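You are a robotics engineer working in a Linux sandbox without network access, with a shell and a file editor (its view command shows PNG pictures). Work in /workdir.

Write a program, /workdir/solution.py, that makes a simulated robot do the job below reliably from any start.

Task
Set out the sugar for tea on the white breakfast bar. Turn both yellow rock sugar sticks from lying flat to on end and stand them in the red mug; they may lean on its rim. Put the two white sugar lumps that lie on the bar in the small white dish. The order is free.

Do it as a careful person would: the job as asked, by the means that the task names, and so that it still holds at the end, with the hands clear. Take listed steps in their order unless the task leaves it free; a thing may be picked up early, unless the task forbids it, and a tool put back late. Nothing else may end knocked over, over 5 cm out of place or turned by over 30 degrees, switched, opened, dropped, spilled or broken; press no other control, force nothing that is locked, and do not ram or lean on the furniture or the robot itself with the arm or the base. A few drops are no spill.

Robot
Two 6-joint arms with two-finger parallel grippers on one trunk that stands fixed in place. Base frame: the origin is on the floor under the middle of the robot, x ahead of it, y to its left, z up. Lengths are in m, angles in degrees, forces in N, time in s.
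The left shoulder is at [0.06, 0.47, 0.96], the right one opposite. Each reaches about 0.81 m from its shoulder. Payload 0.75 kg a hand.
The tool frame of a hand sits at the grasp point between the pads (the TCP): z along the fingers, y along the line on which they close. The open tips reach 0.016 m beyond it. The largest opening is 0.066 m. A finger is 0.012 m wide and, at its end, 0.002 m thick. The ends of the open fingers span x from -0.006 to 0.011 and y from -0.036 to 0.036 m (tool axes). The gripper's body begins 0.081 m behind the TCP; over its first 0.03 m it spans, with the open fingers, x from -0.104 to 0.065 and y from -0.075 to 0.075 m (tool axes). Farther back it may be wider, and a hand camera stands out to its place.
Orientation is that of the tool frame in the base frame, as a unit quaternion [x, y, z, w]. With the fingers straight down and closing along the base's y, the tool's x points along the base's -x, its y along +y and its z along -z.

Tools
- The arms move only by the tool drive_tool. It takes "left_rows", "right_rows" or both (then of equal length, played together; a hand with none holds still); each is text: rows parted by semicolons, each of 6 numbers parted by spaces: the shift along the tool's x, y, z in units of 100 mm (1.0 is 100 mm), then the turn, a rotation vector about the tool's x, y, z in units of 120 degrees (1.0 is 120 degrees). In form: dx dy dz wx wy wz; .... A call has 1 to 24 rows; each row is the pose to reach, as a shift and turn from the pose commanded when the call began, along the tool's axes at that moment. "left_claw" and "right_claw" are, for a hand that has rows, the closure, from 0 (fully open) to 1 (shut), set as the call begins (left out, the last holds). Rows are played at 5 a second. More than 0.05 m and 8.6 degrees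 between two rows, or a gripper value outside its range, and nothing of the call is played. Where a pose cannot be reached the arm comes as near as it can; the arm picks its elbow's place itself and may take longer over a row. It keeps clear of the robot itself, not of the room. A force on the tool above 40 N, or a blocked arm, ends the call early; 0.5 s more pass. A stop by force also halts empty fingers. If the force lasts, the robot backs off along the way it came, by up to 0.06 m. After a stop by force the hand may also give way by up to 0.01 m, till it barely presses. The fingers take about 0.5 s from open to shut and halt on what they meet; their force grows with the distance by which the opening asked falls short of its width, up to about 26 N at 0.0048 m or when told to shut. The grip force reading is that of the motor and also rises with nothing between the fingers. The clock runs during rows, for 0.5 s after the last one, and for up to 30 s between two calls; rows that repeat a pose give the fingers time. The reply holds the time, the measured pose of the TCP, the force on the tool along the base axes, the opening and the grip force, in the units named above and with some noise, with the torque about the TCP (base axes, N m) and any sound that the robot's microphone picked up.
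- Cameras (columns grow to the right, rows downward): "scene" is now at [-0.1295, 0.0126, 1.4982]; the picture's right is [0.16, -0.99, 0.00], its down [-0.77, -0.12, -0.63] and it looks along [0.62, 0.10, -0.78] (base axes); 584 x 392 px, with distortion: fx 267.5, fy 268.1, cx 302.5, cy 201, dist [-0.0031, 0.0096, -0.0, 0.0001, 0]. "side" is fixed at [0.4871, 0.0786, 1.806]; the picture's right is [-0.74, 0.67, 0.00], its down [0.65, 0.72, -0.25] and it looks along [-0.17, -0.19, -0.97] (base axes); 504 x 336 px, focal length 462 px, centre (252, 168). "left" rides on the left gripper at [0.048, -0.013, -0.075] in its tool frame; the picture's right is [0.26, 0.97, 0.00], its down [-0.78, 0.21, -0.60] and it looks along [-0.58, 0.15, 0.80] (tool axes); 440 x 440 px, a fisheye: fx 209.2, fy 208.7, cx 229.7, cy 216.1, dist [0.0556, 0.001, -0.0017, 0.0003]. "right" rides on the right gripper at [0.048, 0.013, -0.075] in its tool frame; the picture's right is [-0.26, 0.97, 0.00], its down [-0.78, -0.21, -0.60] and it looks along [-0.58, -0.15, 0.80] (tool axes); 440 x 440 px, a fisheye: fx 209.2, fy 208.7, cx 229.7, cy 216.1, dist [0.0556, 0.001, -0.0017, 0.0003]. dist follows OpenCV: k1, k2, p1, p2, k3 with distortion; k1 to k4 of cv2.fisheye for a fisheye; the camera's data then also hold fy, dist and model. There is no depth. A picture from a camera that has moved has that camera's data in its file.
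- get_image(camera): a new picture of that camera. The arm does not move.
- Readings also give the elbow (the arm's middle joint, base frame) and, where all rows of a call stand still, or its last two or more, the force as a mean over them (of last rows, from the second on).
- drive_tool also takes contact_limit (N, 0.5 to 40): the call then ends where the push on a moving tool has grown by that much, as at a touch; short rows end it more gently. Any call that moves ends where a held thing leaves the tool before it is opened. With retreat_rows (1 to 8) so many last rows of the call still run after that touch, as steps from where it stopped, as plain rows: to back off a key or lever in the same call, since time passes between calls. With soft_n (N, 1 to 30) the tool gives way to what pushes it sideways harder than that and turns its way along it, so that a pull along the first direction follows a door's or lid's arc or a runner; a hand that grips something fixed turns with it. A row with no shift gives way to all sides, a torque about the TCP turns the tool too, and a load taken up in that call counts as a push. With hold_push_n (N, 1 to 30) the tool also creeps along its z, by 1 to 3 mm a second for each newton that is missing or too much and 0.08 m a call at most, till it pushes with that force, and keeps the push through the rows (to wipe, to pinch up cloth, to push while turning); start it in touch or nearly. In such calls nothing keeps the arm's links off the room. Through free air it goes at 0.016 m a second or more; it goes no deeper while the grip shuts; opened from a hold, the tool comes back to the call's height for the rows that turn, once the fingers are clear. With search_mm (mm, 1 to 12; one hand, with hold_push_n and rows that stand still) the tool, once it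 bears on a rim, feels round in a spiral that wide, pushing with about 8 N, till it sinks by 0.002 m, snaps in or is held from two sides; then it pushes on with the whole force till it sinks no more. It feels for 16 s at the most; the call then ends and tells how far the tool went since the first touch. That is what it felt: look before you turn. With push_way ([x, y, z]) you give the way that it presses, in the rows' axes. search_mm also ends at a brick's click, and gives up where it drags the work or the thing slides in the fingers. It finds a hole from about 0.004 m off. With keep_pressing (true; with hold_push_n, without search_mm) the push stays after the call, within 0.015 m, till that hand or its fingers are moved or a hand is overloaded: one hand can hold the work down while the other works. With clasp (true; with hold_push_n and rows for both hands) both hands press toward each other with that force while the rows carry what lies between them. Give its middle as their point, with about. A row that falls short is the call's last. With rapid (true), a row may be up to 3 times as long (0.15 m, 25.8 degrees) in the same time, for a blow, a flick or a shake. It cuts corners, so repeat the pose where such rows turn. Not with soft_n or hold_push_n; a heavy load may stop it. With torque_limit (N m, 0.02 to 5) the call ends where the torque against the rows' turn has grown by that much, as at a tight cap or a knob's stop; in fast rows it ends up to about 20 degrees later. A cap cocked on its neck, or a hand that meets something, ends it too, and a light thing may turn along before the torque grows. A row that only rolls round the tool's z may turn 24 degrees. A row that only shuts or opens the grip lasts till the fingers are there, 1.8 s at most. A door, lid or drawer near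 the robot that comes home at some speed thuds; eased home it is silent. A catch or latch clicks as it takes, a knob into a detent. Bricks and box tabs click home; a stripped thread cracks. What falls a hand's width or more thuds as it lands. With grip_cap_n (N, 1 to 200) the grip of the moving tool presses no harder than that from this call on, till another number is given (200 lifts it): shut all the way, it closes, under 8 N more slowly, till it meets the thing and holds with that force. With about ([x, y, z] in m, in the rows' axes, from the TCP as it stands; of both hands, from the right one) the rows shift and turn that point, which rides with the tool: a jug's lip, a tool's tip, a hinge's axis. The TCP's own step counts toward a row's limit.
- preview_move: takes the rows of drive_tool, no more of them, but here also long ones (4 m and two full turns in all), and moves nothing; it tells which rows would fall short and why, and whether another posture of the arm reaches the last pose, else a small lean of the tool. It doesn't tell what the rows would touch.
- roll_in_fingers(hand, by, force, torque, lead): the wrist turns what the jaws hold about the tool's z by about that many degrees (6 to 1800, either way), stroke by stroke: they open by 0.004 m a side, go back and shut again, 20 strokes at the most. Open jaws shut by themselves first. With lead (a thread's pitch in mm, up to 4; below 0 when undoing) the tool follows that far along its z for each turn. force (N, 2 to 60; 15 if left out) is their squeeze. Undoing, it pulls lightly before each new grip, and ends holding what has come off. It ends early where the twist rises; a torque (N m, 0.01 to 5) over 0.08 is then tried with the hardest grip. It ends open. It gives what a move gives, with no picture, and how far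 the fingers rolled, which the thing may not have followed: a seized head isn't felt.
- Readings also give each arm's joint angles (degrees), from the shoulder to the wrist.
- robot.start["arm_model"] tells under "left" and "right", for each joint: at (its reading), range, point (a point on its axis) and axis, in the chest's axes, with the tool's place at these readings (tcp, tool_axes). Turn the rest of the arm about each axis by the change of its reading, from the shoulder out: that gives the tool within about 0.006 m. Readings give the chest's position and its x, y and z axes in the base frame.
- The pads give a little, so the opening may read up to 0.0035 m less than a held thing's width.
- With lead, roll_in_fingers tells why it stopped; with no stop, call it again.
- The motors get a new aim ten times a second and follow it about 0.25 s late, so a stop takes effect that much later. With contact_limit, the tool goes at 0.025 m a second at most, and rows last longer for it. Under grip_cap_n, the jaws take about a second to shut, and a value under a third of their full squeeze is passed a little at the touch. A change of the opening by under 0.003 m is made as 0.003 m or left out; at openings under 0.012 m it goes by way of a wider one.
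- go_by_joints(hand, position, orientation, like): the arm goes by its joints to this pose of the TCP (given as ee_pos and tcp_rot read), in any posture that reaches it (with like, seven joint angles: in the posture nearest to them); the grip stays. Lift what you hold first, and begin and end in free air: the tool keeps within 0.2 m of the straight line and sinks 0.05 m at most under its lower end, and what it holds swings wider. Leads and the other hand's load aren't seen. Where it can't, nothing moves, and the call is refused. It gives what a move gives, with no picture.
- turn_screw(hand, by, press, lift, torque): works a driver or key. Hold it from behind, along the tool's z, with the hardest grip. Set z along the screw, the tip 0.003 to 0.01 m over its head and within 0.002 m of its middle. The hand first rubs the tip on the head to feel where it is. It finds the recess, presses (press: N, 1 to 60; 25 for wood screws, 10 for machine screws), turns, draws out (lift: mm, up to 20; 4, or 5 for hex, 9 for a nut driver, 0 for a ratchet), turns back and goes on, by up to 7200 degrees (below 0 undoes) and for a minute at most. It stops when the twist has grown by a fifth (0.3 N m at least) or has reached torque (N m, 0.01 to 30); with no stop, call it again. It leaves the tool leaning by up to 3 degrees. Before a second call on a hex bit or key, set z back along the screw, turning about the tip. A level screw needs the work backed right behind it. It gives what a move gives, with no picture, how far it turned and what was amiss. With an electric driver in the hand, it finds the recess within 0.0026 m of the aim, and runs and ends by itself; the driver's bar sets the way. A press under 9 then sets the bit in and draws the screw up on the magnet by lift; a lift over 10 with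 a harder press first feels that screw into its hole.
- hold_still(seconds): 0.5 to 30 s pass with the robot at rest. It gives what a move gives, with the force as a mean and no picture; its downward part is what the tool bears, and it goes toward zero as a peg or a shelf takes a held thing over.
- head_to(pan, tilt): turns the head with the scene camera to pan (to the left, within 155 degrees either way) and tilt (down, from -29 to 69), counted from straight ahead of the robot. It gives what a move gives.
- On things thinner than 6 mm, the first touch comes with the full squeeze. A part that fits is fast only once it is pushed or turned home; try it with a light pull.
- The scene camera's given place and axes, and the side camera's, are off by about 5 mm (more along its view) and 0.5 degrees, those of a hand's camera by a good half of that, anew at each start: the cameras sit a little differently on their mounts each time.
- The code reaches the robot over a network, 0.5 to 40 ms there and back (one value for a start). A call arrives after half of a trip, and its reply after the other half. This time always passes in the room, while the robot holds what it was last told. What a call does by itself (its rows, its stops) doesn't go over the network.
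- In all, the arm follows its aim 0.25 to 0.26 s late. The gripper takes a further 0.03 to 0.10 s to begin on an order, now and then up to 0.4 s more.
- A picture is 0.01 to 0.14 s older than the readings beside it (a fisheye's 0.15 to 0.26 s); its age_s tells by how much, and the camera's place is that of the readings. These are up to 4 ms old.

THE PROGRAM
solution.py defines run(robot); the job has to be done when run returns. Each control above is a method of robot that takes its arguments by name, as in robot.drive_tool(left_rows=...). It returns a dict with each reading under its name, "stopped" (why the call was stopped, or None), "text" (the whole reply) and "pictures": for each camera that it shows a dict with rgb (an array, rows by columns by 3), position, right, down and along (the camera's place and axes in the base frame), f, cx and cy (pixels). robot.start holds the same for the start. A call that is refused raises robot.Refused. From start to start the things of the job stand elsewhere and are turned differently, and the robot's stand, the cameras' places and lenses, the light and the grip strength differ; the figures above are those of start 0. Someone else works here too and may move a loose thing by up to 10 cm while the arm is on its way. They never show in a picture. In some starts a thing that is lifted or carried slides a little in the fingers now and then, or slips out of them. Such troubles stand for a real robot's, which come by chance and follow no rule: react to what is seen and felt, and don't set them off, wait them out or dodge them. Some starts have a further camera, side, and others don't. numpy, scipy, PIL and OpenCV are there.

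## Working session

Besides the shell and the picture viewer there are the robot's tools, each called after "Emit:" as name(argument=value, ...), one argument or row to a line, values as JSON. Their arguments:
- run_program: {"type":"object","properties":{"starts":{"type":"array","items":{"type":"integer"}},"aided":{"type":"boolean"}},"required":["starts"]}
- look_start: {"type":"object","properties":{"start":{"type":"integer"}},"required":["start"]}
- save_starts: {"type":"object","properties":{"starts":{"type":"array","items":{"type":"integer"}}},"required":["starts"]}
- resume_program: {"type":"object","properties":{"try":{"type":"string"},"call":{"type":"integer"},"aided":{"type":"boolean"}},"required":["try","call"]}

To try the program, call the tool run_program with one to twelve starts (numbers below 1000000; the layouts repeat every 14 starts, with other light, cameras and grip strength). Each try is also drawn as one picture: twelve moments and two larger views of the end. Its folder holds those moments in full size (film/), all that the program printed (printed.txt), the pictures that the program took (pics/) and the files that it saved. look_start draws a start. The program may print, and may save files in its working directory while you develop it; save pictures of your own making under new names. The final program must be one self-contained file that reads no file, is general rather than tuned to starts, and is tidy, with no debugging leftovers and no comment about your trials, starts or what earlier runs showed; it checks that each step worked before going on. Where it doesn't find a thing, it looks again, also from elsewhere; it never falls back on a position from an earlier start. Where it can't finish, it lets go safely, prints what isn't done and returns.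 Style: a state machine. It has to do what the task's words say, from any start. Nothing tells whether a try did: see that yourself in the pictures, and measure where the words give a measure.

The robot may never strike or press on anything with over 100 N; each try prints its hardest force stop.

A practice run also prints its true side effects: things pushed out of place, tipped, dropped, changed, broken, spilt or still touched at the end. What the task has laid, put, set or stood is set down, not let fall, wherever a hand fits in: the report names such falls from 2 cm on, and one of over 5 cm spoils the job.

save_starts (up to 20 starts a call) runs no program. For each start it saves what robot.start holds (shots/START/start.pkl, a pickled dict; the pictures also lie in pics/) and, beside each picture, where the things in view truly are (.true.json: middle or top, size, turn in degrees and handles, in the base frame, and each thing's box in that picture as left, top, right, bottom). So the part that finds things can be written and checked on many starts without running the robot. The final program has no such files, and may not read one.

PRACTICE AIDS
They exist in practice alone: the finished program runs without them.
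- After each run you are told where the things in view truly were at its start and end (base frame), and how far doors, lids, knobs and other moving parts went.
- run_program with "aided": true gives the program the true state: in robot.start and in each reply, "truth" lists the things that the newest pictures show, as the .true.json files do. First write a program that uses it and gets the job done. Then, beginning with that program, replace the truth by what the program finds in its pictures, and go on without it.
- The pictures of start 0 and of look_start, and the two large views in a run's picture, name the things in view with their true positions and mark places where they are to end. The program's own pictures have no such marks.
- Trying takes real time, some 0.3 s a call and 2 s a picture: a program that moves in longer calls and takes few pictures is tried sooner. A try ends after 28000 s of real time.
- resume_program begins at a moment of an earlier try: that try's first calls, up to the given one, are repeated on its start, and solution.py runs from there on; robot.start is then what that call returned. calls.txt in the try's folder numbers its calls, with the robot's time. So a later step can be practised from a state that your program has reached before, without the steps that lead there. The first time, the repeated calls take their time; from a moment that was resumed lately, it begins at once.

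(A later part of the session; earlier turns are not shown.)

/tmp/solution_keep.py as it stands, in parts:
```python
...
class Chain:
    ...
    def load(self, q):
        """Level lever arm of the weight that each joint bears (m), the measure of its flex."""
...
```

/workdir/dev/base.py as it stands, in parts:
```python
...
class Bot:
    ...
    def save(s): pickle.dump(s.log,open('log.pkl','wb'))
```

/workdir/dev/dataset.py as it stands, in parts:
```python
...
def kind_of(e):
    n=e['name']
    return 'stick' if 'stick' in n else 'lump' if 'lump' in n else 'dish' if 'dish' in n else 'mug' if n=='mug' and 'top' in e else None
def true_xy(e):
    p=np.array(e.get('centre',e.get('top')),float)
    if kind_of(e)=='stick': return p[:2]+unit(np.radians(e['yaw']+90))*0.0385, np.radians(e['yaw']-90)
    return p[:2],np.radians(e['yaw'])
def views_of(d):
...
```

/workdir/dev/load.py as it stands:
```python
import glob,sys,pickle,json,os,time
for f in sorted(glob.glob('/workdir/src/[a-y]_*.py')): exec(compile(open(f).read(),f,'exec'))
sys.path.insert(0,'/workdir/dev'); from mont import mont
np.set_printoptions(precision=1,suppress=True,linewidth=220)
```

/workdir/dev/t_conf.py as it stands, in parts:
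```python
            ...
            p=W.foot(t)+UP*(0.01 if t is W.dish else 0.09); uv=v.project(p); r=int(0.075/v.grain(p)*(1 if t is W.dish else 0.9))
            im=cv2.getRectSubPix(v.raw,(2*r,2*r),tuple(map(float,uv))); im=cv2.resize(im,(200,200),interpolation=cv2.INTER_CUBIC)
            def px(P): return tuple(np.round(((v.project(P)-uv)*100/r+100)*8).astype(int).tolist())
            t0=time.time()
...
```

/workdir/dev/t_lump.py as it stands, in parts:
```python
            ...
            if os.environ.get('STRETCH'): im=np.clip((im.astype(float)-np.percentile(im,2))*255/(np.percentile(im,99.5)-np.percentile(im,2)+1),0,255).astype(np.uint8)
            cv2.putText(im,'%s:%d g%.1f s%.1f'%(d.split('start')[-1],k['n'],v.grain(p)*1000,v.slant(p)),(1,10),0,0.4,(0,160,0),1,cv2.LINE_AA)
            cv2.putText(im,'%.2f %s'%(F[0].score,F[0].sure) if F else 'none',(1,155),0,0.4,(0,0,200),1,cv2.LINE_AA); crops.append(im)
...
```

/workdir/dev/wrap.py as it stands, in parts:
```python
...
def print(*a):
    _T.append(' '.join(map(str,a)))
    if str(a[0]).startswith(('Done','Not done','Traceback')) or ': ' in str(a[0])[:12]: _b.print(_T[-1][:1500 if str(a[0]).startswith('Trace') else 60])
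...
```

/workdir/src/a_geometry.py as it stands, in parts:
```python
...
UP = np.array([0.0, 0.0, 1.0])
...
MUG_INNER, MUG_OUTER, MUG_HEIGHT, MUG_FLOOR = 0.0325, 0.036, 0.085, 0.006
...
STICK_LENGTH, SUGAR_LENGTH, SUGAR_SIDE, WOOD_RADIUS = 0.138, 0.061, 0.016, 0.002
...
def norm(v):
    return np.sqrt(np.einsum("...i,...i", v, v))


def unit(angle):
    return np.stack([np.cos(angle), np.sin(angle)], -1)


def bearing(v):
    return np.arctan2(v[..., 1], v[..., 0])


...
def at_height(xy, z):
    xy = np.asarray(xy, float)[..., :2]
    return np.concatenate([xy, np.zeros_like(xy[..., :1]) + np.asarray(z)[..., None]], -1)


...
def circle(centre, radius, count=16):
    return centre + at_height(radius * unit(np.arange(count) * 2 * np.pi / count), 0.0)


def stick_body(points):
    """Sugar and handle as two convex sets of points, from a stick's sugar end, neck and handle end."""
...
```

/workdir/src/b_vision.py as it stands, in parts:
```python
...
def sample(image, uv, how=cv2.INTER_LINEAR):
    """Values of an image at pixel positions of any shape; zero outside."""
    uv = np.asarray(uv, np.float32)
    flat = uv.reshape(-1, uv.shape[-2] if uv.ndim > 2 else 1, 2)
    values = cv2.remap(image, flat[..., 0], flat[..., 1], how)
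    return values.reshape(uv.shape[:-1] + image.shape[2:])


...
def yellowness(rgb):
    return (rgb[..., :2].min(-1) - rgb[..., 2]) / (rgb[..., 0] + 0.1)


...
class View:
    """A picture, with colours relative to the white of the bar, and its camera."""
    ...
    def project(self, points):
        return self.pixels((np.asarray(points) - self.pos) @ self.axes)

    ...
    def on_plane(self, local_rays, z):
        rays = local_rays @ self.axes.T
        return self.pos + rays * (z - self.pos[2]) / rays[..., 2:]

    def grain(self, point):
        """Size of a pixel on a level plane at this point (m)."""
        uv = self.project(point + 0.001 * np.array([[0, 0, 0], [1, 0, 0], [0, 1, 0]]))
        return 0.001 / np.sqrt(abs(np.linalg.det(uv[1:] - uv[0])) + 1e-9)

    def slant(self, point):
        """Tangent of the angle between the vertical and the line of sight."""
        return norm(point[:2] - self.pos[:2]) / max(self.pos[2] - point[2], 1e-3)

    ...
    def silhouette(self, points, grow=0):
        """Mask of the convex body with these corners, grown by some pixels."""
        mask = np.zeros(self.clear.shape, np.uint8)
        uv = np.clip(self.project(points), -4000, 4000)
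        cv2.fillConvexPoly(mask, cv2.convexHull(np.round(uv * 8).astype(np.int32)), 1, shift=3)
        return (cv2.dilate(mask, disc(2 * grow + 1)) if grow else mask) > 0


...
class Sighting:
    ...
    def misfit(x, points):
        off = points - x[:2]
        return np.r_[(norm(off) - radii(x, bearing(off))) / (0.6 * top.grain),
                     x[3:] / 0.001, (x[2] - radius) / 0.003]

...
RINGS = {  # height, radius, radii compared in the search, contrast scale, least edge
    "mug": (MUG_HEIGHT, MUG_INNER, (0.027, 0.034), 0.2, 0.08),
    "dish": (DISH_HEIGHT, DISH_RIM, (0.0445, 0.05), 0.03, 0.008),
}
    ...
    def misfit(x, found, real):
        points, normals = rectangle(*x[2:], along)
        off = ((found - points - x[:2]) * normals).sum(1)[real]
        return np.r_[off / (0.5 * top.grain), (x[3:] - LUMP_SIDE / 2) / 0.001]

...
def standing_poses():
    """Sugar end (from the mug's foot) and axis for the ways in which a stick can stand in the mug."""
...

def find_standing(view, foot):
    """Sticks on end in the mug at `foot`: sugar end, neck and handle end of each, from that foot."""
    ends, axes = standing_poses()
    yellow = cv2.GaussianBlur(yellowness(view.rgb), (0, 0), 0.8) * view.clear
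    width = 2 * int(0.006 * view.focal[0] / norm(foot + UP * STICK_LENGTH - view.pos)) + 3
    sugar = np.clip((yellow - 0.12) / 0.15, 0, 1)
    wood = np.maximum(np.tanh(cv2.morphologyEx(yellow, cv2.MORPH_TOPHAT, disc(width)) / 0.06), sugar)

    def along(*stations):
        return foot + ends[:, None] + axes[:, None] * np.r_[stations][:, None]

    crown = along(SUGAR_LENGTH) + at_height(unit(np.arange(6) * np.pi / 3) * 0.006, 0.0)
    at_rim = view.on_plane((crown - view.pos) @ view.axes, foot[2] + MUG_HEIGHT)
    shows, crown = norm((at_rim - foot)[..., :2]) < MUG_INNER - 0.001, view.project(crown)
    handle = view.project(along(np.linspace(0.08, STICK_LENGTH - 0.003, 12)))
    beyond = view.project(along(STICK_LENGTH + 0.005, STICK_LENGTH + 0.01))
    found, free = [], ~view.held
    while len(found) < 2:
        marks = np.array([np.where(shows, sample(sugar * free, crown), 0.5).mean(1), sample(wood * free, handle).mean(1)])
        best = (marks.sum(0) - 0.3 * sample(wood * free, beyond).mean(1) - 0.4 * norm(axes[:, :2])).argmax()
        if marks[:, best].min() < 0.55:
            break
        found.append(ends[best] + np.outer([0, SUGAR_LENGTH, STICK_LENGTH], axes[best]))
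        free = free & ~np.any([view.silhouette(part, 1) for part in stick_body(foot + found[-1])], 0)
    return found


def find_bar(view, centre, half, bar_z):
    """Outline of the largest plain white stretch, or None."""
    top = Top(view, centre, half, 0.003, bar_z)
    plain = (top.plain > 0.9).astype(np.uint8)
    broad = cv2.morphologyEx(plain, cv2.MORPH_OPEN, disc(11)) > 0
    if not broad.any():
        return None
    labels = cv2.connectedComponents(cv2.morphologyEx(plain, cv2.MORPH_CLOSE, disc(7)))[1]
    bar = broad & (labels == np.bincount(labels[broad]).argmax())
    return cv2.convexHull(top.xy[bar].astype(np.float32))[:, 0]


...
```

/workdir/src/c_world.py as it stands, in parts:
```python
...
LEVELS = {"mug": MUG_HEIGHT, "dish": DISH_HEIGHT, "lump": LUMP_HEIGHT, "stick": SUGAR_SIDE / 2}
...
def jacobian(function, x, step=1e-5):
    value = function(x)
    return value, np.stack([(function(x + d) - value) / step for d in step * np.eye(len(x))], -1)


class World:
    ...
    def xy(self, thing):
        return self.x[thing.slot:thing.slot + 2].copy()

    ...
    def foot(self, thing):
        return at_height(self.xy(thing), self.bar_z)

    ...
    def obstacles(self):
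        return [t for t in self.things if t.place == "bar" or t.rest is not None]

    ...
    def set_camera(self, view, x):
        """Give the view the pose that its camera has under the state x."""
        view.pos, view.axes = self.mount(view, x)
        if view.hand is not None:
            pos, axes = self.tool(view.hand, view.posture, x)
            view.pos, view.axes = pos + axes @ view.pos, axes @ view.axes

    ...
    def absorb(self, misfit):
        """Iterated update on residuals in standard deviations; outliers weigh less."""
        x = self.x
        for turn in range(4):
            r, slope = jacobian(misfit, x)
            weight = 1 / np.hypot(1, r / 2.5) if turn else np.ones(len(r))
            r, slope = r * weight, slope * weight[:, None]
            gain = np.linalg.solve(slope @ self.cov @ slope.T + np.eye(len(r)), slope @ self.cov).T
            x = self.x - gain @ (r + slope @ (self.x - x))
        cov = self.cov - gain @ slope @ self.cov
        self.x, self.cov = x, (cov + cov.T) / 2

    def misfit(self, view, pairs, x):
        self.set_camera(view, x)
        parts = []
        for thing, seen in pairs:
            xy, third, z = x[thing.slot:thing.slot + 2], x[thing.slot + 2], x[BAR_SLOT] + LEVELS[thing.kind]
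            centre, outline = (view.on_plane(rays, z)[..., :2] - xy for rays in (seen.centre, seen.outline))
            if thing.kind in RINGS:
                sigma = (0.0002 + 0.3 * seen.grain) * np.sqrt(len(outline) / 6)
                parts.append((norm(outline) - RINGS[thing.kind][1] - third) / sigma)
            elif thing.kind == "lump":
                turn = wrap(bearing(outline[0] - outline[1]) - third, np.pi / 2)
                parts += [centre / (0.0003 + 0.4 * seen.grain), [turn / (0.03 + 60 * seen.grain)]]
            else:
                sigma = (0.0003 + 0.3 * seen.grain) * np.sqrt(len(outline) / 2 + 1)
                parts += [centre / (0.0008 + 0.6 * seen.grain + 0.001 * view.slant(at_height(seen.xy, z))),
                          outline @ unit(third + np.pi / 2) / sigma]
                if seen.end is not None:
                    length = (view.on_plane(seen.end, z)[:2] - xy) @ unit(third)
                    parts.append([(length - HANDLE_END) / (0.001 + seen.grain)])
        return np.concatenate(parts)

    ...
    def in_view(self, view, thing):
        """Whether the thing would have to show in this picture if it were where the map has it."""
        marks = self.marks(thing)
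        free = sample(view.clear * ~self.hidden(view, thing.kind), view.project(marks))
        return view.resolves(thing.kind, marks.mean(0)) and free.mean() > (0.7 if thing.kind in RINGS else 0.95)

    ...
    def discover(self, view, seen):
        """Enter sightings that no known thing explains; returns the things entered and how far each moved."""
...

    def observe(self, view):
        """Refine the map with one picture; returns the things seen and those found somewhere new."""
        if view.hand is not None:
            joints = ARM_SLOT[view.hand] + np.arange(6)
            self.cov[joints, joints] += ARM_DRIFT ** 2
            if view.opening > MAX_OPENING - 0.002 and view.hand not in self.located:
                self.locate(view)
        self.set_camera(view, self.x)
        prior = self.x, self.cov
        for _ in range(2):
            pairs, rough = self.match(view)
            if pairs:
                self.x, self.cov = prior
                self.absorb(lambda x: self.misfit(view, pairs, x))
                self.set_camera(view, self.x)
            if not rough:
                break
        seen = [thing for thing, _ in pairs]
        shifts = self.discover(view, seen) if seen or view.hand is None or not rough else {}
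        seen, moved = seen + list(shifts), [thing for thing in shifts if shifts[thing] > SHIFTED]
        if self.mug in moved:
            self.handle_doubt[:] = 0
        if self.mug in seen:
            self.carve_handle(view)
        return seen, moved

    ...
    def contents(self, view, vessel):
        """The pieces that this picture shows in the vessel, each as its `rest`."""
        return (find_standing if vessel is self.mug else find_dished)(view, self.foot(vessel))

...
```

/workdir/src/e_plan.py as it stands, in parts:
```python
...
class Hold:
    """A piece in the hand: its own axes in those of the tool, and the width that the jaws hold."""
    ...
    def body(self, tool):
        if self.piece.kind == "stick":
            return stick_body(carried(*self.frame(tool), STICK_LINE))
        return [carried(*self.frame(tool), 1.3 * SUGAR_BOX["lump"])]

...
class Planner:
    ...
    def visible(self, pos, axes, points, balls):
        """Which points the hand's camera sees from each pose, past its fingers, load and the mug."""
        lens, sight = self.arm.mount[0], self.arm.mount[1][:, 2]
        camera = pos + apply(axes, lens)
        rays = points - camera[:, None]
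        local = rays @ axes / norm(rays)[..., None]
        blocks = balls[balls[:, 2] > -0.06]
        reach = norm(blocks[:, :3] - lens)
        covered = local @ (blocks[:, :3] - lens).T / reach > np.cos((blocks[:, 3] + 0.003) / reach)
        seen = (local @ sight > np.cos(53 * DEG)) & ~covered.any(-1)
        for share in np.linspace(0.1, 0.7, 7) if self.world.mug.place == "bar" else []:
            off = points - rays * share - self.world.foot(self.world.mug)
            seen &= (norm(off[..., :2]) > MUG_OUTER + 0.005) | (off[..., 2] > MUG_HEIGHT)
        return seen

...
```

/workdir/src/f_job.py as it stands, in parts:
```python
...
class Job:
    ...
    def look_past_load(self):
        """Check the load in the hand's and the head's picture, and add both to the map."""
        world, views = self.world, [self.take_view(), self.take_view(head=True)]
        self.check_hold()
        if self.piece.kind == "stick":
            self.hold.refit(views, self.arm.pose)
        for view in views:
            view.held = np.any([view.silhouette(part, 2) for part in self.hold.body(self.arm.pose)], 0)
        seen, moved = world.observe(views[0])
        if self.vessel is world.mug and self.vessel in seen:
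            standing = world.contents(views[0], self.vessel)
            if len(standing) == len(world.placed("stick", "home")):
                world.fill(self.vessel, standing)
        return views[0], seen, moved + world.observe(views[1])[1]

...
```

View /tmp/m.png

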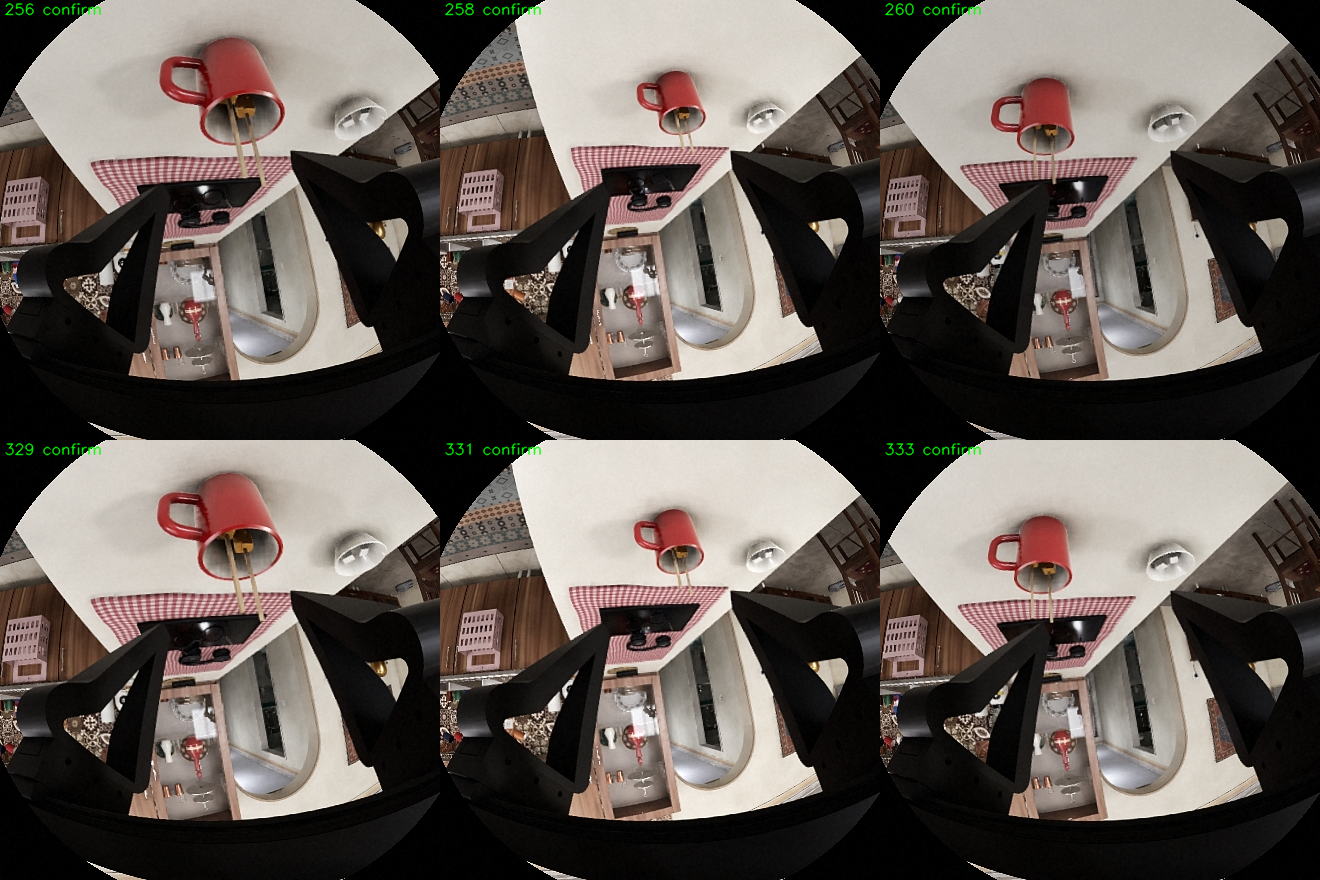

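```bash
cd /workdir && cp -r src old/src_015 && python3 - <<'E'
import re
def sub(f,a,b):
    s=open(f).read(); assert s.count(a)==1,(f,a,s.count(a)); open(f,'w').write(s.replace(a,b))
# ring residual that is linear in the offset
sub('src/c_world.py','''                parts.append((norm(outline) - RINGS[thing.kind][1] - third) / sigma)''',
'''                reach = (outline * unit(bearing(outline - centre))).sum(1)
                parts.append((reach - RINGS[thing.kind][1] - third) / sigma)''')
sub('src/c_world.py','''        """Iterated update on residuals in standard deviations; outliers weigh less."""
        x = self.x
        for turn in range(4):
            r, slope = jacobian(misfit, x)
            weight = 1 / np.hypot(1, r / 2.5) if turn else np.ones(len(r))
            r, slope = r * weight, slope * weight[:, None]
            gain = np.linalg.solve(slope @ self.cov @ slope.T + np.eye(len(r)), slope @ self.cov).T
            x = self.x - gain @ (r + slope @ (self.x - x))
        cov = self.cov - gain @ slope @ self.cov
        self.x, self.cov = x, (cov + cov.T) / 2
''','''        """Iterated update on residuals in standard deviations; outliers weigh less, a poor fit not at all."""
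        x = self.x
        for turn in range(5):
            r, slope = jacobian(misfit, x)
            weight = 1 / np.hypot(1, r / 2.5) if turn > 1 else np.ones(len(r))
            r, slope = r * weight, slope * weight[:, None]
            gain = np.linalg.solve(slope @ self.cov @ slope.T + np.eye(len(r)), slope @ self.cov).T
            x = self.x - gain @ (r + slope @ (self.x - x))
        if np.mean(misfit(x) ** 2) < 25:
            cov = self.cov - gain @ slope @ self.cov
            self.x, self.cov = x, (cov + cov.T) / 2
''')
sub('src/c_world.py','''        return [t for t in self.things if t.place == "bar" or t.rest is not None]''',
'''        """What the hands keep clear of; a vessel that is lost may still stand where it was."""
        return [t for t in self.things if t.place == "bar" or t.kind in RINGS or t.rest is not None]''')
sub('src/e_plan.py','''        for share in np.linspace(0.1, 0.7, 7) if self.world.mug.place == "bar" else []:''','''        for share in np.linspace(0.1, 0.7, 7):''')
sub('src/c_world.py','''    def observe(self, view):
        """Refine the map with one picture; returns the things seen and those found somewhere new."""''',
'''    def observe(self, view, settled=()):
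        """Refine the map with one picture; returns the things seen and those found somewhere new.

        Things that a better picture has just `settled` are not looked for elsewhere.
        """''')
sub('src/c_world.py','''        shifts = self.discover(view, seen) if seen or view.hand is None or not rough else {}
''','''        shifts = self.discover(view, [*seen, *settled]) if seen or view.hand is None or not rough else {}
''')
sub('src/f_job.py','moved + world.observe(views[1])[1]','moved + world.observe(views[1], seen)[1]')
sub('src/b_vision.py','''        marks = np.array([np.where(shows, sample(sugar * free, crown), 0.5).mean(1), sample(wood * free, handle).mean(1)])
''','''        capped = np.where(shows, sample(np.where(free, sugar, np.float32(0.6)), crown), 0.6).mean(1)
        marks = np.array([capped, sample(wood * free, handle).mean(1)])
''')
E
cat > dev/t_count.py <<'E'
src=open('/workdir/dev/dataset.py').read().split("if __name__")[0]; exec(src)
from collections import Counter
C=Counter()
for d in sys.argv[1:]:
    for W,v,k,nxt,truth,way,arms in views_of(d):
        if not v.hand or '015_start4' in d: continue
        W.x=nxt['x'].copy(); W.set_camera(v,W.x)
        if k['hold']:
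            if k['state']!='carry': continue
            H=Hold(W.things[k['piece']],*k['hold']); v.held=np.any([v.silhouette(p,2) for p in H.body(k['pose'])],0)
        for t in (W.mug,W.dish):
            if t.place!='bar' or not W.in_view(v,t) or v.slant(W.foot(t)+UP*LEVELS[t.kind])>1.3: continue
            kind='stick' if t is W.mug else 'lump'
            if k['hold'] and (t is W.dish or k['piece']<4): continue
            if not any(kind_of(e)==t.kind for e in truth): continue
            M=[true_xy(e)[0] for e in truth if kind_of(e)==t.kind][0]
            if norm(M-W.xy(t))>0.015: continue
            n=sum(1 for u in W.pieces if u.kind==kind and u.rest is not None)
            f=len(W.contents(v,t)); main=k['state'] in('confirm','carry') and k['piece'] is not None and W.things[k['piece']].kind==kind
            C[(kind,'main' if main else 'other',n,f)]+=1
            if f>n or (main and f<n): print(d[5:],k['n'],k['state'],kind,n,f)
for k in sorted(C): print(k,C[k])
E
export OMP_NUM_THREADS=1; python3 /tmp/r7.py | cut -c1-150; cat dev/two.sh; dev/two.sh dev/t_count.py runs/013* runs/014* runs/015*
```

```text
after 0.139303902135121 [0. 0. 0. 0. 0. 0.] [0. 0. 0.] [0. 0.] [-0.2  0.   0.1]
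dish 0.9999220371246338 [ 538.5 -146.9] [ 525.9 -124.4] 48 0.0010486168043286552
rough True
after 0.15578701549119345 [-1.1 -0.1 -0.1  4.8 -1.3  3.3] [-4.3 -6.4 -0.1] [0.2 0.1] [ 0.  -0.1  0.1  0.  -0.2 -0.1 -0.1 -0.2 -0.  -0.2 -0.3 -0.2 -0.1
  0.2  0.1  0.1  0.3  0.3]
mug 0.8800665736198425 [ 602.4 -335.5] [ 600.  -327.5] 40 0.0016798928325320176
dish 0.9999998807907104 [ 527.6 -129.9] [ 527.6 -129.9] 48 0.0010489939802459803
rough True
after 0.20553782192492973 [-2.  -0.1 -0.   7.5 -1.3  1.9] [-3.8 -9.  -0.1] [0.3 0.1] [ 0.7  0.3  0.1  0.1 -0.   0.   0.2  0.4  0.3  0.3  0.2 -0.5 -0.4
 -0.2 -0.2 -0.1  0.1 -0.   0.   0.1  0.1 -0.1  0.2  0.  -0.3 -0.  -0.1 -0.1  0.  -0.1 -0.3  0.  -0.2 -0.1  0.   0.  -0.1  0.  -0.1 -0.1 -0.   0.  -0.1
  0.2 -0.2]
#!/bin/sh
# usage: two.sh script  runs...   (splits the runs over two processes; pictures stacked in /tmp/m.png)
s=$1; shift; n=$#; h=$(( (n+1)/2 )); A=""; B=""; i=0
for r in "$@"; do i=$((i+1)); if [ $i -le $h ]; then A="$A $r"; else B="$B $r"; fi; done
rm -f /tmp/a.png /tmp/b.png
OMP_NUM_THREADS=1 python3 $s /tmp/a.png $A > /tmp/a.txt 2>&1 & OMP_NUM_THREADS=1 python3 $s /tmp/b.png $B > /tmp/b.txt 2>&1; wait
cat /tmp/a.txt /tmp/b.txt
python3 -c "
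from PIL import Image; import numpy as np, os
L=[np.array(Image.open(f)) for f in ('/tmp/a.png','/tmp/b.png') if os.path.exists(f)]
if L: Image.fromarray(np.vstack(L)).save('/tmp/m.png')"
Traceback (most recent call last):
  File "/workdir/dev/t_count.py", line 5, in <module>
    for W,v,k,nxt,truth,way,arms in views_of(d):
                                    ~~~~~~~~^^^
  File "<string>", line 10, in views_of
FileNotFoundError: [Errno 2] No such file or directory: '/tmp/a.png/log.pkl'
Traceback (most recent call last):
  File "/workdir/dev/t_count.py", line 5, in <module>
    for W,v,k,nxt,truth,way,arms in views_of(d):
                                    ~~~~~~~~^^^
  File "<string>", line 10, in views_of
FileNotFoundError: [Errno 2] No such file or directory: '/tmp/b.png/log.pkl'
```

```bash
cd /workdir && sed -i 's/sys.argv\[1:\]/sys.argv[2:]/' dev/t_count.py && dev/two.sh dev/t_count.py runs/013* runs/014* runs/015*
```

```text
013_start7 212 carry stick 1 2
014_start11 108 confirm stick 1 2
014_start11 150 confirm stick 2 1
('lump', 'main', 1, 1) 8
('lump', 'main', 2, 2) 6
('lump', 'other', 0, 0) 11
('lump', 'other', 1, 0) 1
('lump', 'other', 1, 1) 31
('lump', 'other', 2, 2) 13
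('stick', 'main', 0, 0) 5
('stick', 'main', 1, 1) 11
('stick', 'main', 1, 2) 2
('stick', 'main', 2, 1) 1
('stick', 'main', 2, 2) 8
('stick', 'other', 0, 0) 7
('stick', 'other', 1, 1) 1
015_start0 181 confirm stick 2 1
015_start0 183 confirm stick 2 1
015_start3 166 carry stick 1 2
015_start5 124 carry stick 1 2
('lump', 'main', 1, 1) 5
('lump', 'main', 2, 2) 5
('lump', 'other', 0, 0) 8
('lump', 'other', 1, 1) 3
('lump', 'other', 2, 2) 21
('stick', 'main', 0, 0) 6
('stick', 'main', 1, 1) 9
('stick', 'main', 1, 2) 2
('stick', 'main', 2, 1) 2
('stick', 'main', 2, 2) 7
('stick', 'other', 0, 0) 5
('stick', 'other', 2, 1) 1
('stick', 'other', 2, 2) 6
```

```bash
cd /workdir && cat > dev/t_stand.py <<'E'
src=open('/workdir/dev/dataset.py').read().split("if __name__")[0]; exec(src)
from PIL import Image
# cache mug views
if sys.argv[1]=='make':
  out=[]
  for d in sys.argv[2:]:
    for W,v,k,nxt,truth,way,arms in views_of(d):
        if not v.hand or '015_start4' in d: continue
        W.x=nxt['x'].copy(); W.set_camera(v,W.x)
        if k['hold']:
            if k['state']!='carry' or k['piece']<4: continue
            H=Hold(W.things[k['piece']],*(nxt['hold'] or k['hold'])); v.held=np.any([v.silhouette(p,2) for p in H.body(k['pose'])],0)
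        t=W.mug
        if t.place!='bar' or not W.in_view(v,t) or v.slant(W.foot(t)+UP*LEVELS[t.kind])>1.3: continue
        M=[true_xy(e)[0] for e in truth if kind_of(e)==t.kind]
        if not M or norm(M[0]-W.xy(t))>0.015: continue
        out.append((d[5:]+':%d'%k['n'],v.__dict__,W.foot(t),sum(1 for u in W.pieces if u.kind=='stick' and u.rest is not None)))
  pickle.dump(out,open('/tmp/stand.pkl','wb')); sys.exit()
crops=[]; bad=0
for name,vd,foot,n in pickle.load(open('/tmp/stand.pkl','rb')):
    v=View.__new__(View); v.__dict__=vd; F=find_standing(v,foot)
    if len(F)==n and sys.argv[1]!='all': continue
    p=foot+UP*0.1; uv=v.project(p); r=int(0.085/v.grain(p))
    im=cv2.resize(cv2.getRectSubPix(v.raw,(2*r,2*r),tuple(map(float,uv))),(300,300),interpolation=cv2.INTER_CUBIC)
    def px(P): return tuple(np.round(((v.project(P)-uv)*150/r+150)*8).astype(int).tolist())
    for f in F:
        a,b,c=foot+f; cv2.line(im,px(b),px(c),(0,0,255),1,cv2.LINE_AA,3); cv2.circle(im,px(b),24,(0,255,255),1,cv2.LINE_AA,3)
    cv2.putText(im,'%s n%d'%(name,n),(1,12),0,0.5,(0,160,0),1,cv2.LINE_AA); crops.append(im); print(name,n,len(F))
crops+=[crops[0]*0]*(-len(crops)%4)
Image.fromarray(np.vstack([np.hstack(crops[i:i+4]) for i in range(0,len(crops),4)])).save('/tmp/m.png')
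E
export OMP_NUM_THREADS=1; python3 dev/t_stand.py make runs/013* runs/014* runs/015*; python3 dev/t_stand.py bad
```

```text
013_start7:212 1 2
014_start11:108 1 2
014_start11:150 2 1
015_start0:181 2 1
015_start0:183 2 1
015_start1:321 2 1
015_start3:166 1 2
015_start5:124 1 2
```

View /tmp/m.png

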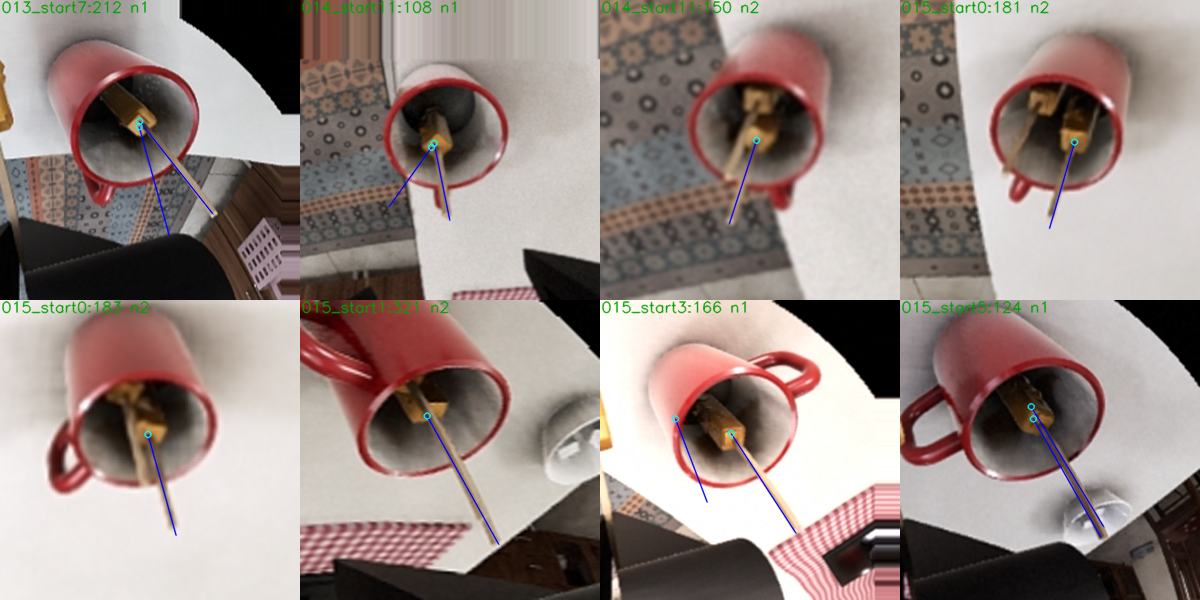

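```bash
cd /workdir && cat > /tmp/st.py <<'E'
exec(open('/workdir/dev/load.py').read())
def fs(view, foot, soft, gapm, lo, mode):
    ends, axes = standing_poses()
    yellow = cv2.GaussianBlur(yellowness(view.rgb), (0, 0), 0.8) * view.clear
    sugar = np.clip((yellow - 0.12) / 0.15, 0, 1)
    def along(*stations):
        return foot + ends[:, None] + axes[:, None] * np.r_[stations][:, None]
    crown = along(SUGAR_LENGTH) + at_height(unit(np.arange(6) * np.pi / 3) * 0.006, 0.0)
    at_rim = view.on_plane((crown - view.pos) @ view.axes, foot[2] + MUG_HEIGHT)
    shows, crown = norm((at_rim - foot)[..., :2]) < MUG_INNER - 0.001, view.project(crown)
    points=along(np.linspace(lo, STICK_LENGTH - 0.003, 12), STICK_LENGTH + 0.005, STICK_LENGTH + 0.01)
    side=np.cross(axes, points[:,0]-view.pos); side=(side/norm(side)[:,None]*gapm)[:,None]
    handle=view.project(points); c=sample(yellow,handle); a,b=(sample(yellow,view.project(points+s*side)) for s in (1,-1))
    ridge=np.tanh((c-(np.maximum(a,b) if mode&1 else (a+b)/2 if mode&4 else (np.maximum(a,b)*3+np.minimum(a,b))/4))/soft)
    if mode&2: ridge=np.maximum(ridge,np.where(np.maximum(a,b)>0.25,0.5*sample(sugar,handle),-1))
    found, free = [], (~view.held).astype(np.float32)
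    while len(found) < 3:
        capped = np.where(shows, sample(np.where(free, sugar, np.float32(0.6)), crown), 0.6).mean(1)
        wood=ridge*sample(free,handle)
        marks = np.array([capped, wood[:,:12].mean(1)])
        best = (np.minimum(capped,0.8)*0.7+marks[1] - 0.3 * np.maximum(wood[:,12:],0).mean(1) - 0.3 * norm(axes[:, :2])).argmax()
        found.append(marks[:,best])
        free = free * ~np.any([view.silhouette(part, 2) for part in stick_body(foot + ends[best] + np.outer([0, SUGAR_LENGTH, STICK_LENGTH], axes[best]))], 0)
    return found
D=pickle.load(open('/tmp/stand.pkl','rb'))
np.set_printoptions(precision=2)
for par in eval(sys.argv[1]):
    T=[];Fa=[]
    for name,vd,foot,n in D:
        v=View.__new__(View); v.__dict__=vd; F=fs(v,foot,*par)
        T+=[(round(float(f[1]),2),round(float(f[0]),2),name[-10:]) for f in F[:n]]; Fa.append((round(float(F[n][1]),2),round(float(F[n][0]),2),name[-10:],n))
    print(par,'\n true',sorted(T)[:8],'\n  lowcap',sorted(T,key=lambda t:t[1])[:3],'\n false',sorted([f for f in Fa if f[1]>0.45 and f[3]<2])[::-1][:5],flush=True)
E
export OMP_NUM_THREADS=1; python3 /tmp/st.py "[(0.05,0.004,0.075,1),(0.05,0.004,0.075,3),(0.08,0.004,0.075,3)]" > /tmp/a.txt & python3 /tmp/st.py "[(0.05,0.005,0.075,3),(0.05,0.004,0.075,2),(0.05,0.004,0.075,6)]" > /tmp/b.txt; wait; cat /tmp/a.txt /tmp/b.txt
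```

```text
(0.05, 0.004, 0.075, 1) 
 true [(0.06, 0.6, 'start1:321'), (0.19, 0.6, 'tart11:150'), (0.44, 0.77, 'tart11:150'), (0.49, 0.75, 'start0:183'), (0.54, 0.6, 'start1:258'), (0.57, 0.5, 'start1:331'), (0.62, 0.57, 'start1:286'), (0.72, 0.69, 'tart11:148')] 
  lowcap [(0.85, 0.37, 'start0:181'), (0.75, 0.4, 'start8:158'), (0.92, 0.5, 'start7:231')] 
 false [(0.39, 0.5, 'start2:115', 1), (0.31, 0.5, 'start8:140', 1), (0.28, 0.5, '_start8:85', 0), (0.25, 0.5, '_start6:75', 0), (0.23, 0.6, 'start7:206', 1)]
(0.05, 0.004, 0.075, 3) 
 true [(0.06, 0.6, 'start1:321'), (0.19, 0.6, 'tart11:150'), (0.44, 0.77, 'tart11:150'), (0.49, 0.75, 'start0:183'), (0.54, 0.6, 'start1:258'), (0.6, 0.5, 'start1:331'), (0.62, 0.57, 'start1:286'), (0.69, 0.46, 'start8:158')] 
  lowcap [(0.85, 0.37, 'start0:181'), (0.69, 0.46, 'start8:158'), (0.92, 0.5, 'start7:231')] 
 false [(0.39, 0.5, 'start2:115', 1), (0.31, 0.5, 'start8:140', 1), (0.28, 0.5, '_start8:85', 0), (0.25, 0.5, '_start6:75', 0), (0.23, 0.6, 'start6:140', 1)]
(0.08, 0.004, 0.075, 3) 
 true [(0.0, 0.6, 'start1:321'), (0.11, 0.6, 'tart11:150'), (0.31, 0.77, 'tart11:150'), (0.4, 0.75, 'start0:183'), (0.41, 0.6, 'start1:258'), (0.47, 0.5, 'start1:331'), (0.47, 0.58, 'start1:286'), (0.56, 0.77, 'start1:258')] 
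  lowcap [(0.65, 0.46, 'start8:158'), (0.77, 0.48, 'start0:181'), (0.84, 0.5, 'start7:231')] 
 false [(0.28, 0.5, 'start2:115', 1), (0.22, 0.6, 'start3:154', 1), (0.22, 0.5, 'start8:140', 1), (0.2, 0.6, 'start7:206', 1), (0.2, 0.6, 'start11:77', 0)]
(0.05, 0.005, 0.075, 3) 
 true [(0.05, 0.6, 'start1:321'), (0.46, 0.82, 'tart11:150'), (0.48, 0.75, 'start0:183'), (0.58, 0.57, 'start1:286'), (0.62, 0.58, 'start1:331'), (0.63, 0.6, 'start1:258'), (0.74, 0.31, 'tart11:150'), (0.74, 0.67, 'start1:286')] 
  lowcap [(0.74, 0.31, 'tart11:150'), (0.99, 0.46, 'start8:158'), (0.96, 0.48, 'start0:181')] 
 false [(0.41, 0.5, 'start2:115', 1), (0.37, 0.6, 'start5:124', 1), (0.31, 0.5, '_start8:85', 0), (0.3, 0.6, 'start11:77', 0), (0.29, 0.6, 'start3:154', 1)]
(0.05, 0.004, 0.075, 2) 
 true [(0.07, 0.6, 'start1:321'), (0.5, 0.82, 'tart11:150'), (0.56, 0.6, 'start1:331'), (0.58, 0.6, 'start1:258'), (0.65, 0.74, 'start0:183'), (0.68, 0.6, 'start1:286'), (0.71, 0.31, 'tart11:150'), (0.76, 0.73, 'start1:331')] 
  lowcap [(0.71, 0.31, 'tart11:150'), (0.99, 0.46, 'start8:158'), (0.86, 0.49, 'start0:181')] 
 false [(0.42, 0.5, 'start2:115', 1), (0.38, 0.5, '_start8:85', 0), (0.33, 0.6, 'start11:77', 0), (0.32, 0.5, 'start8:140', 1), (0.31, 0.6, 'start7:206', 1)]
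(0.05, 0.004, 0.075, 6) 
 true [(0.13, 0.6, 'start1:321'), (0.6, 0.6, 'start1:258'), (0.64, 0.5, 'start1:331'), (0.69, 0.6, 'start1:286'), (0.78, 0.85, 'tart11:152'), (0.79, 0.74, 'start0:183'), (0.79, 0.77, 'start1:258'), (0.79, 0.81, 'tart11:148')] 
  lowcap [(0.88, 0.42, 'tart11:150'), (0.92, 0.43, 'tart11:150'), (0.99, 0.47, 'start8:158')] 
 false [(0.44, 0.5, 'start2:115', 1), (0.42, 0.6, 'start5:124', 1), (0.41, 0.6, 'start11:77', 0), (0.39, 0.6, 'tart11:127', 1), (0.37, 0.5, 'start3:109', 1)]
```

```bash
cd /workdir && python3 - <<'E'
s=open('src/b_vision.py').read()
a=s.index('def find_standing'); b=s.index('def find_bar')
s=s[:a]+'''def find_standing(view, foot):
    """Sticks on end in the mug at `foot`: sugar end, neck and handle end of each, from that foot."""
    ends, axes = standing_poses()
    yellow = cv2.GaussianBlur(yellowness(view.rgb), (0, 0), 0.8) * view.clear
    sugar = np.clip((yellow - 0.12) / 0.15, 0, 1)

    def along(*stations):
        return foot + ends[:, None] + axes[:, None] * np.r_[stations][:, None]

    crown = along(SUGAR_LENGTH) + at_height(unit(np.arange(6) * np.pi / 3) * 0.006, 0.0)
    at_rim = view.on_plane((crown - view.pos) @ view.axes, foot[2] + MUG_HEIGHT)
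    shows, crown = norm((at_rim - foot)[..., :2]) < MUG_INNER - 0.001, view.project(crown)
    line = along(np.linspace(0.075, STICK_LENGTH - 0.003, 12), STICK_LENGTH + np.array([0.005, 0.01]))
    aside = np.cross(axes, line[:, 0] - view.pos)[:, None]
    line, left, right = (view.project(line + gap * aside / norm(aside)[..., None]) for gap in (0, -0.004, 0.004))
    wood = np.tanh((sample(yellow, line) - (sample(yellow, left) + sample(yellow, right)) / 2) / 0.05)
    found, free, unknown = [], ~view.held, np.float32(0.6)
    while len(found) < 2:
        capped = np.where(shows, sample(np.where(free, sugar, unknown), crown), unknown).mean(1).clip(max=0.8)
        marks = wood * sample(free.astype(np.float32), line)
        handle, beyond = marks[:, :-2].mean(1), marks[:, -2:].clip(min=0).mean(1)
        best = (handle + 0.7 * capped - 0.3 * beyond - 0.3 * norm(axes[:, :2])).argmax()
        if handle[best] < 0.55 or capped[best] < 0.35:
            break
        found.append(ends[best] + np.outer([0, SUGAR_LENGTH, STICK_LENGTH], axes[best]))
        free = free & ~np.any([view.silhouette(part, 2) for part in stick_body(foot + found[-1])], 0)
    return found


'''+s[b:]
open('src/b_vision.py','w').write(s)
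E
export OMP_NUM_THREADS=1; python3 dev/t_stand.py bad; python3 - <<'E'
import re
s=open('/workdir/dev/t_stand.py').read()
s=s.replace("if len(F)==n and sys.argv[1]!='all': continue","if len(F)==n and (sys.argv[1]!='all' or n==0): continue").replace("(300,300)","(200,200)").replace("*150/r+150","*100/r+100").replace("%4)","%7)").replace("i+4]","i+7]").replace("len(crops),4)","len(crops),7)").replace("0,0.5,(0,160,0)","0,0.4,(0,160,0)")
open('/workdir/dev/t_stand.py','w').write(s)
E
python3 dev/t_stand.py all | wc -l
```

```text
015_start1:321 2 1
015_start3:154 1 2
015_start3:166 1 2
50
```

View /tmp/m.png

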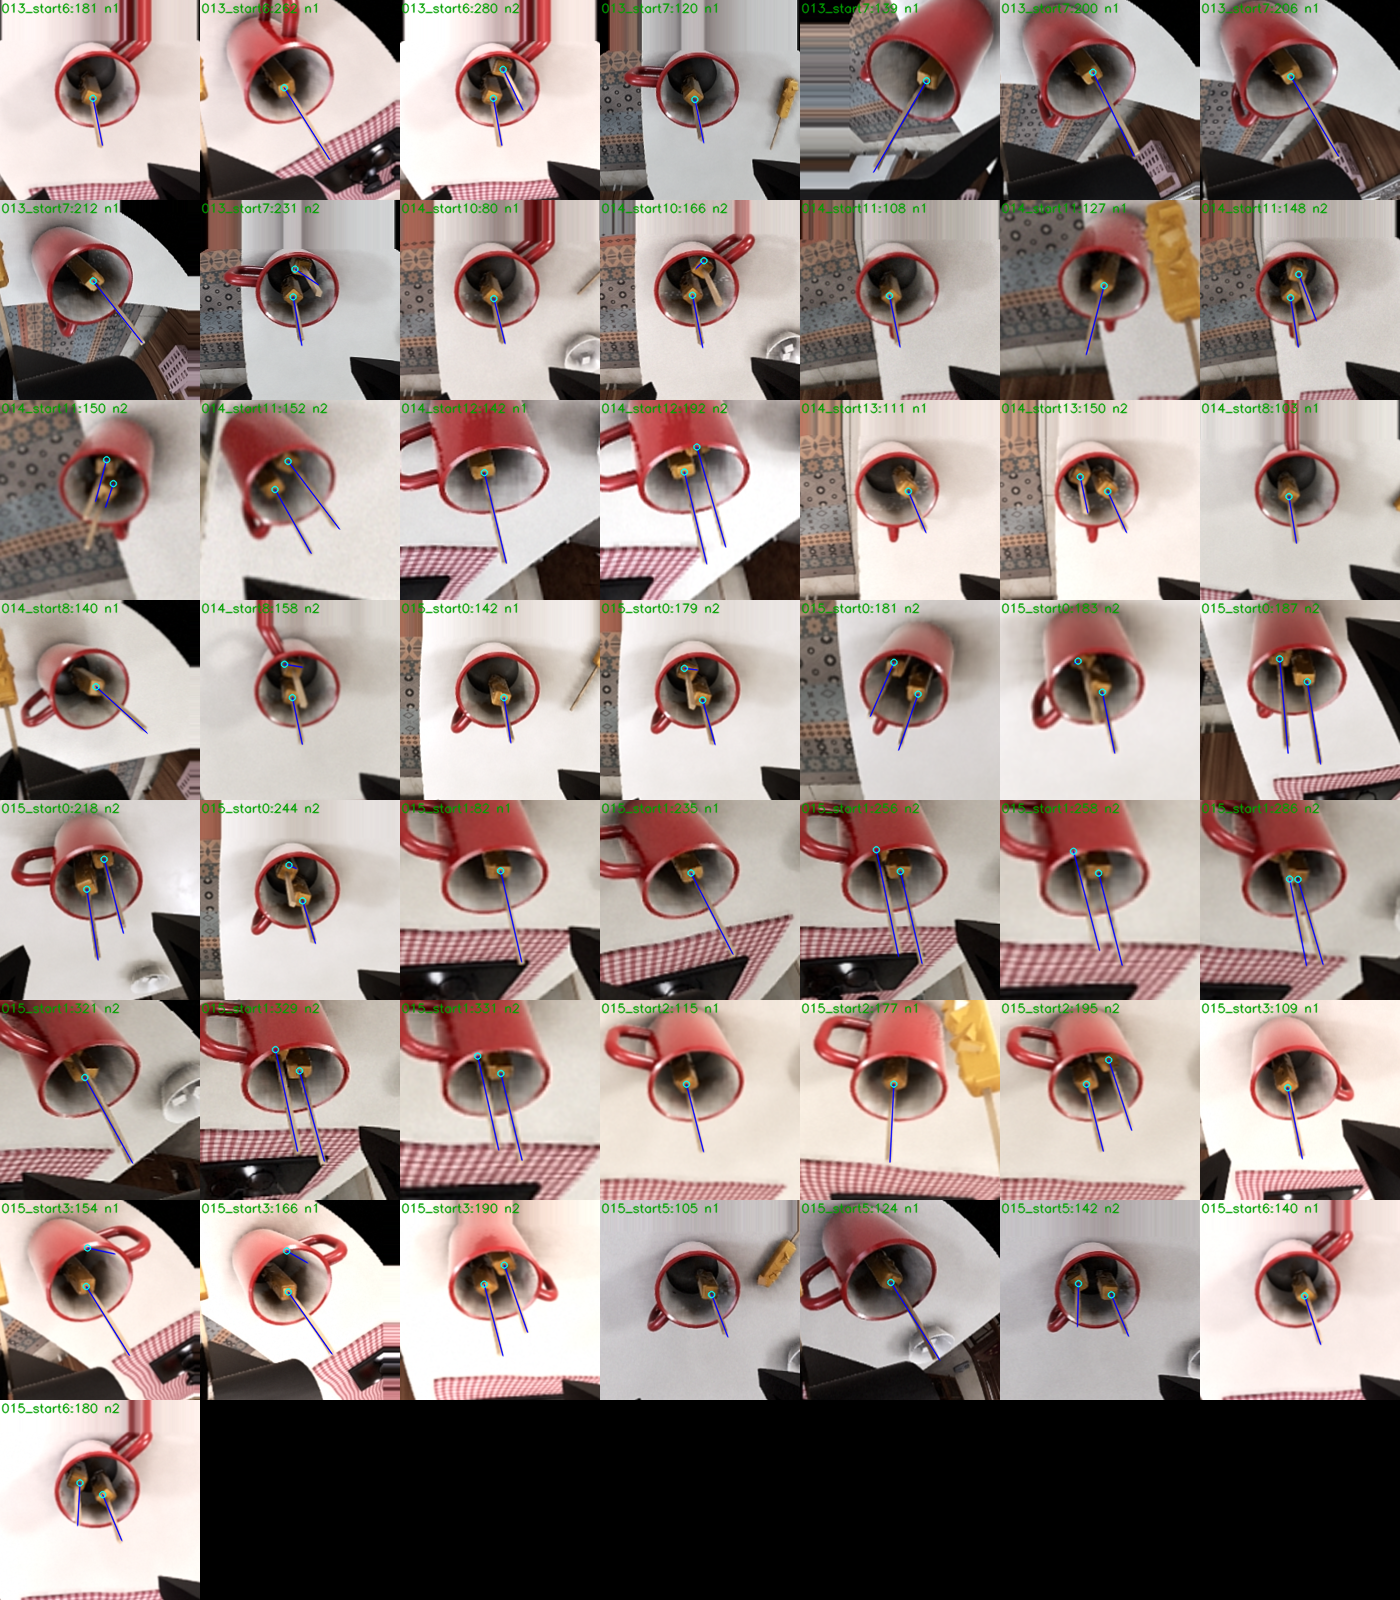

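```bash
cd /workdir && python3 - <<'E'
s=open('src/b_vision.py').read()
s=s.replace('''    aside = np.cross(axes, line[:, 0] - view.pos)[:, None]
    line, left, right = (view.project(line + gap * aside / norm(aside)[..., None]) for gap in (0, -0.004, 0.004))
    wood = np.tanh((sample(yellow, line) - (sample(yellow, left) + sample(yellow, right)) / 2) / 0.05)
''','''    aside = np.cross(axes, line[:, 0] - view.pos)[:, None]
    length = np.minimum(norm(aside) / norm(line[:, :1] - view.pos) / 0.3, 1)  # seen end on, a handle proves little
    line, left, right = (view.project(line + gap * aside / norm(aside)[..., None]) for gap in (0, -0.004, 0.004))
    wood = length * np.tanh((sample(yellow, line) - (sample(yellow, left) + sample(yellow, right)) / 2) / 0.05)
''')
s=s.replace("        if handle[best] < 0.55 or","        if DBG is not None: DBG.append((round(float(handle[best]),2),round(float(capped[best]),2),round(float(length[best,0]),2)))\n        if handle[best] < 0.55 or")
open('/tmp/bv.py','w').write(s)
E
cat > /tmp/st2.py <<'E'
exec(open('/workdir/dev/load.py').read()); exec(open('/tmp/bv.py').read())
T=[];Fa=[]
for name,vd,foot,n in pickle.load(open('/tmp/stand.pkl','rb')):
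    v=View.__new__(View); v.__dict__=vd; DBG=[]; F=find_standing(v,foot)
    T+=[(*f,name[-10:]) for f in DBG[:n]]; Fa+=[(*f,name[-10:]) for f in DBG[n:n+1]]
print(sorted(T)[:10]); print(sorted(T,key=lambda t:t[1])[:6]); print(sorted(Fa)[::-1][:10])
E
OMP_NUM_THREADS=1 python3 /tmp/st2.py
```

```text
[(0.13, 0.6, 1.0, 'start1:321'), (0.19, 0.67, 1.0, 'start0:183'), (0.46, 0.66, 0.54, 'start0:244'), (0.48, 0.47, 0.66, 'start8:158'), (0.49, 0.53, 0.77, 'start0:179'), (0.57, 0.74, 1.0, 'tart11:150'), (0.6, 0.6, 1.0, 'start1:258'), (0.62, 0.5, 1.0, 'start1:331'), (0.69, 0.6, 1.0, 'start1:286'), (0.78, 0.8, 1.0, 'tart11:152')]
[(0.88, 0.42, 1.0, 'tart11:150'), (0.48, 0.47, 0.66, 'start8:158'), (0.93, 0.49, 1.0, 'start0:181'), (0.62, 0.5, 1.0, 'start1:331'), (0.92, 0.53, 0.96, 'start7:231'), (0.49, 0.53, 0.77, 'start0:179')]
[(0.46, 0.09, 0.95, 'start0:142'), (0.41, 0.6, 1.0, 'start11:77'), (0.39, 0.6, 1.0, 'tart11:127'), (0.39, 0.5, 1.0, 'start2:115'), (0.37, 0.6, 1.0, 'start3:166'), (0.37, 0.6, 1.0, 'start3:154'), (0.37, 0.5, 1.0, 'start3:109'), (0.35, 0.6, 1.0, 'start7:206'), (0.35, 0.6, 1.0, 'start11:90'), (0.35, 0.6, 1.0, '_start8:85')]
```

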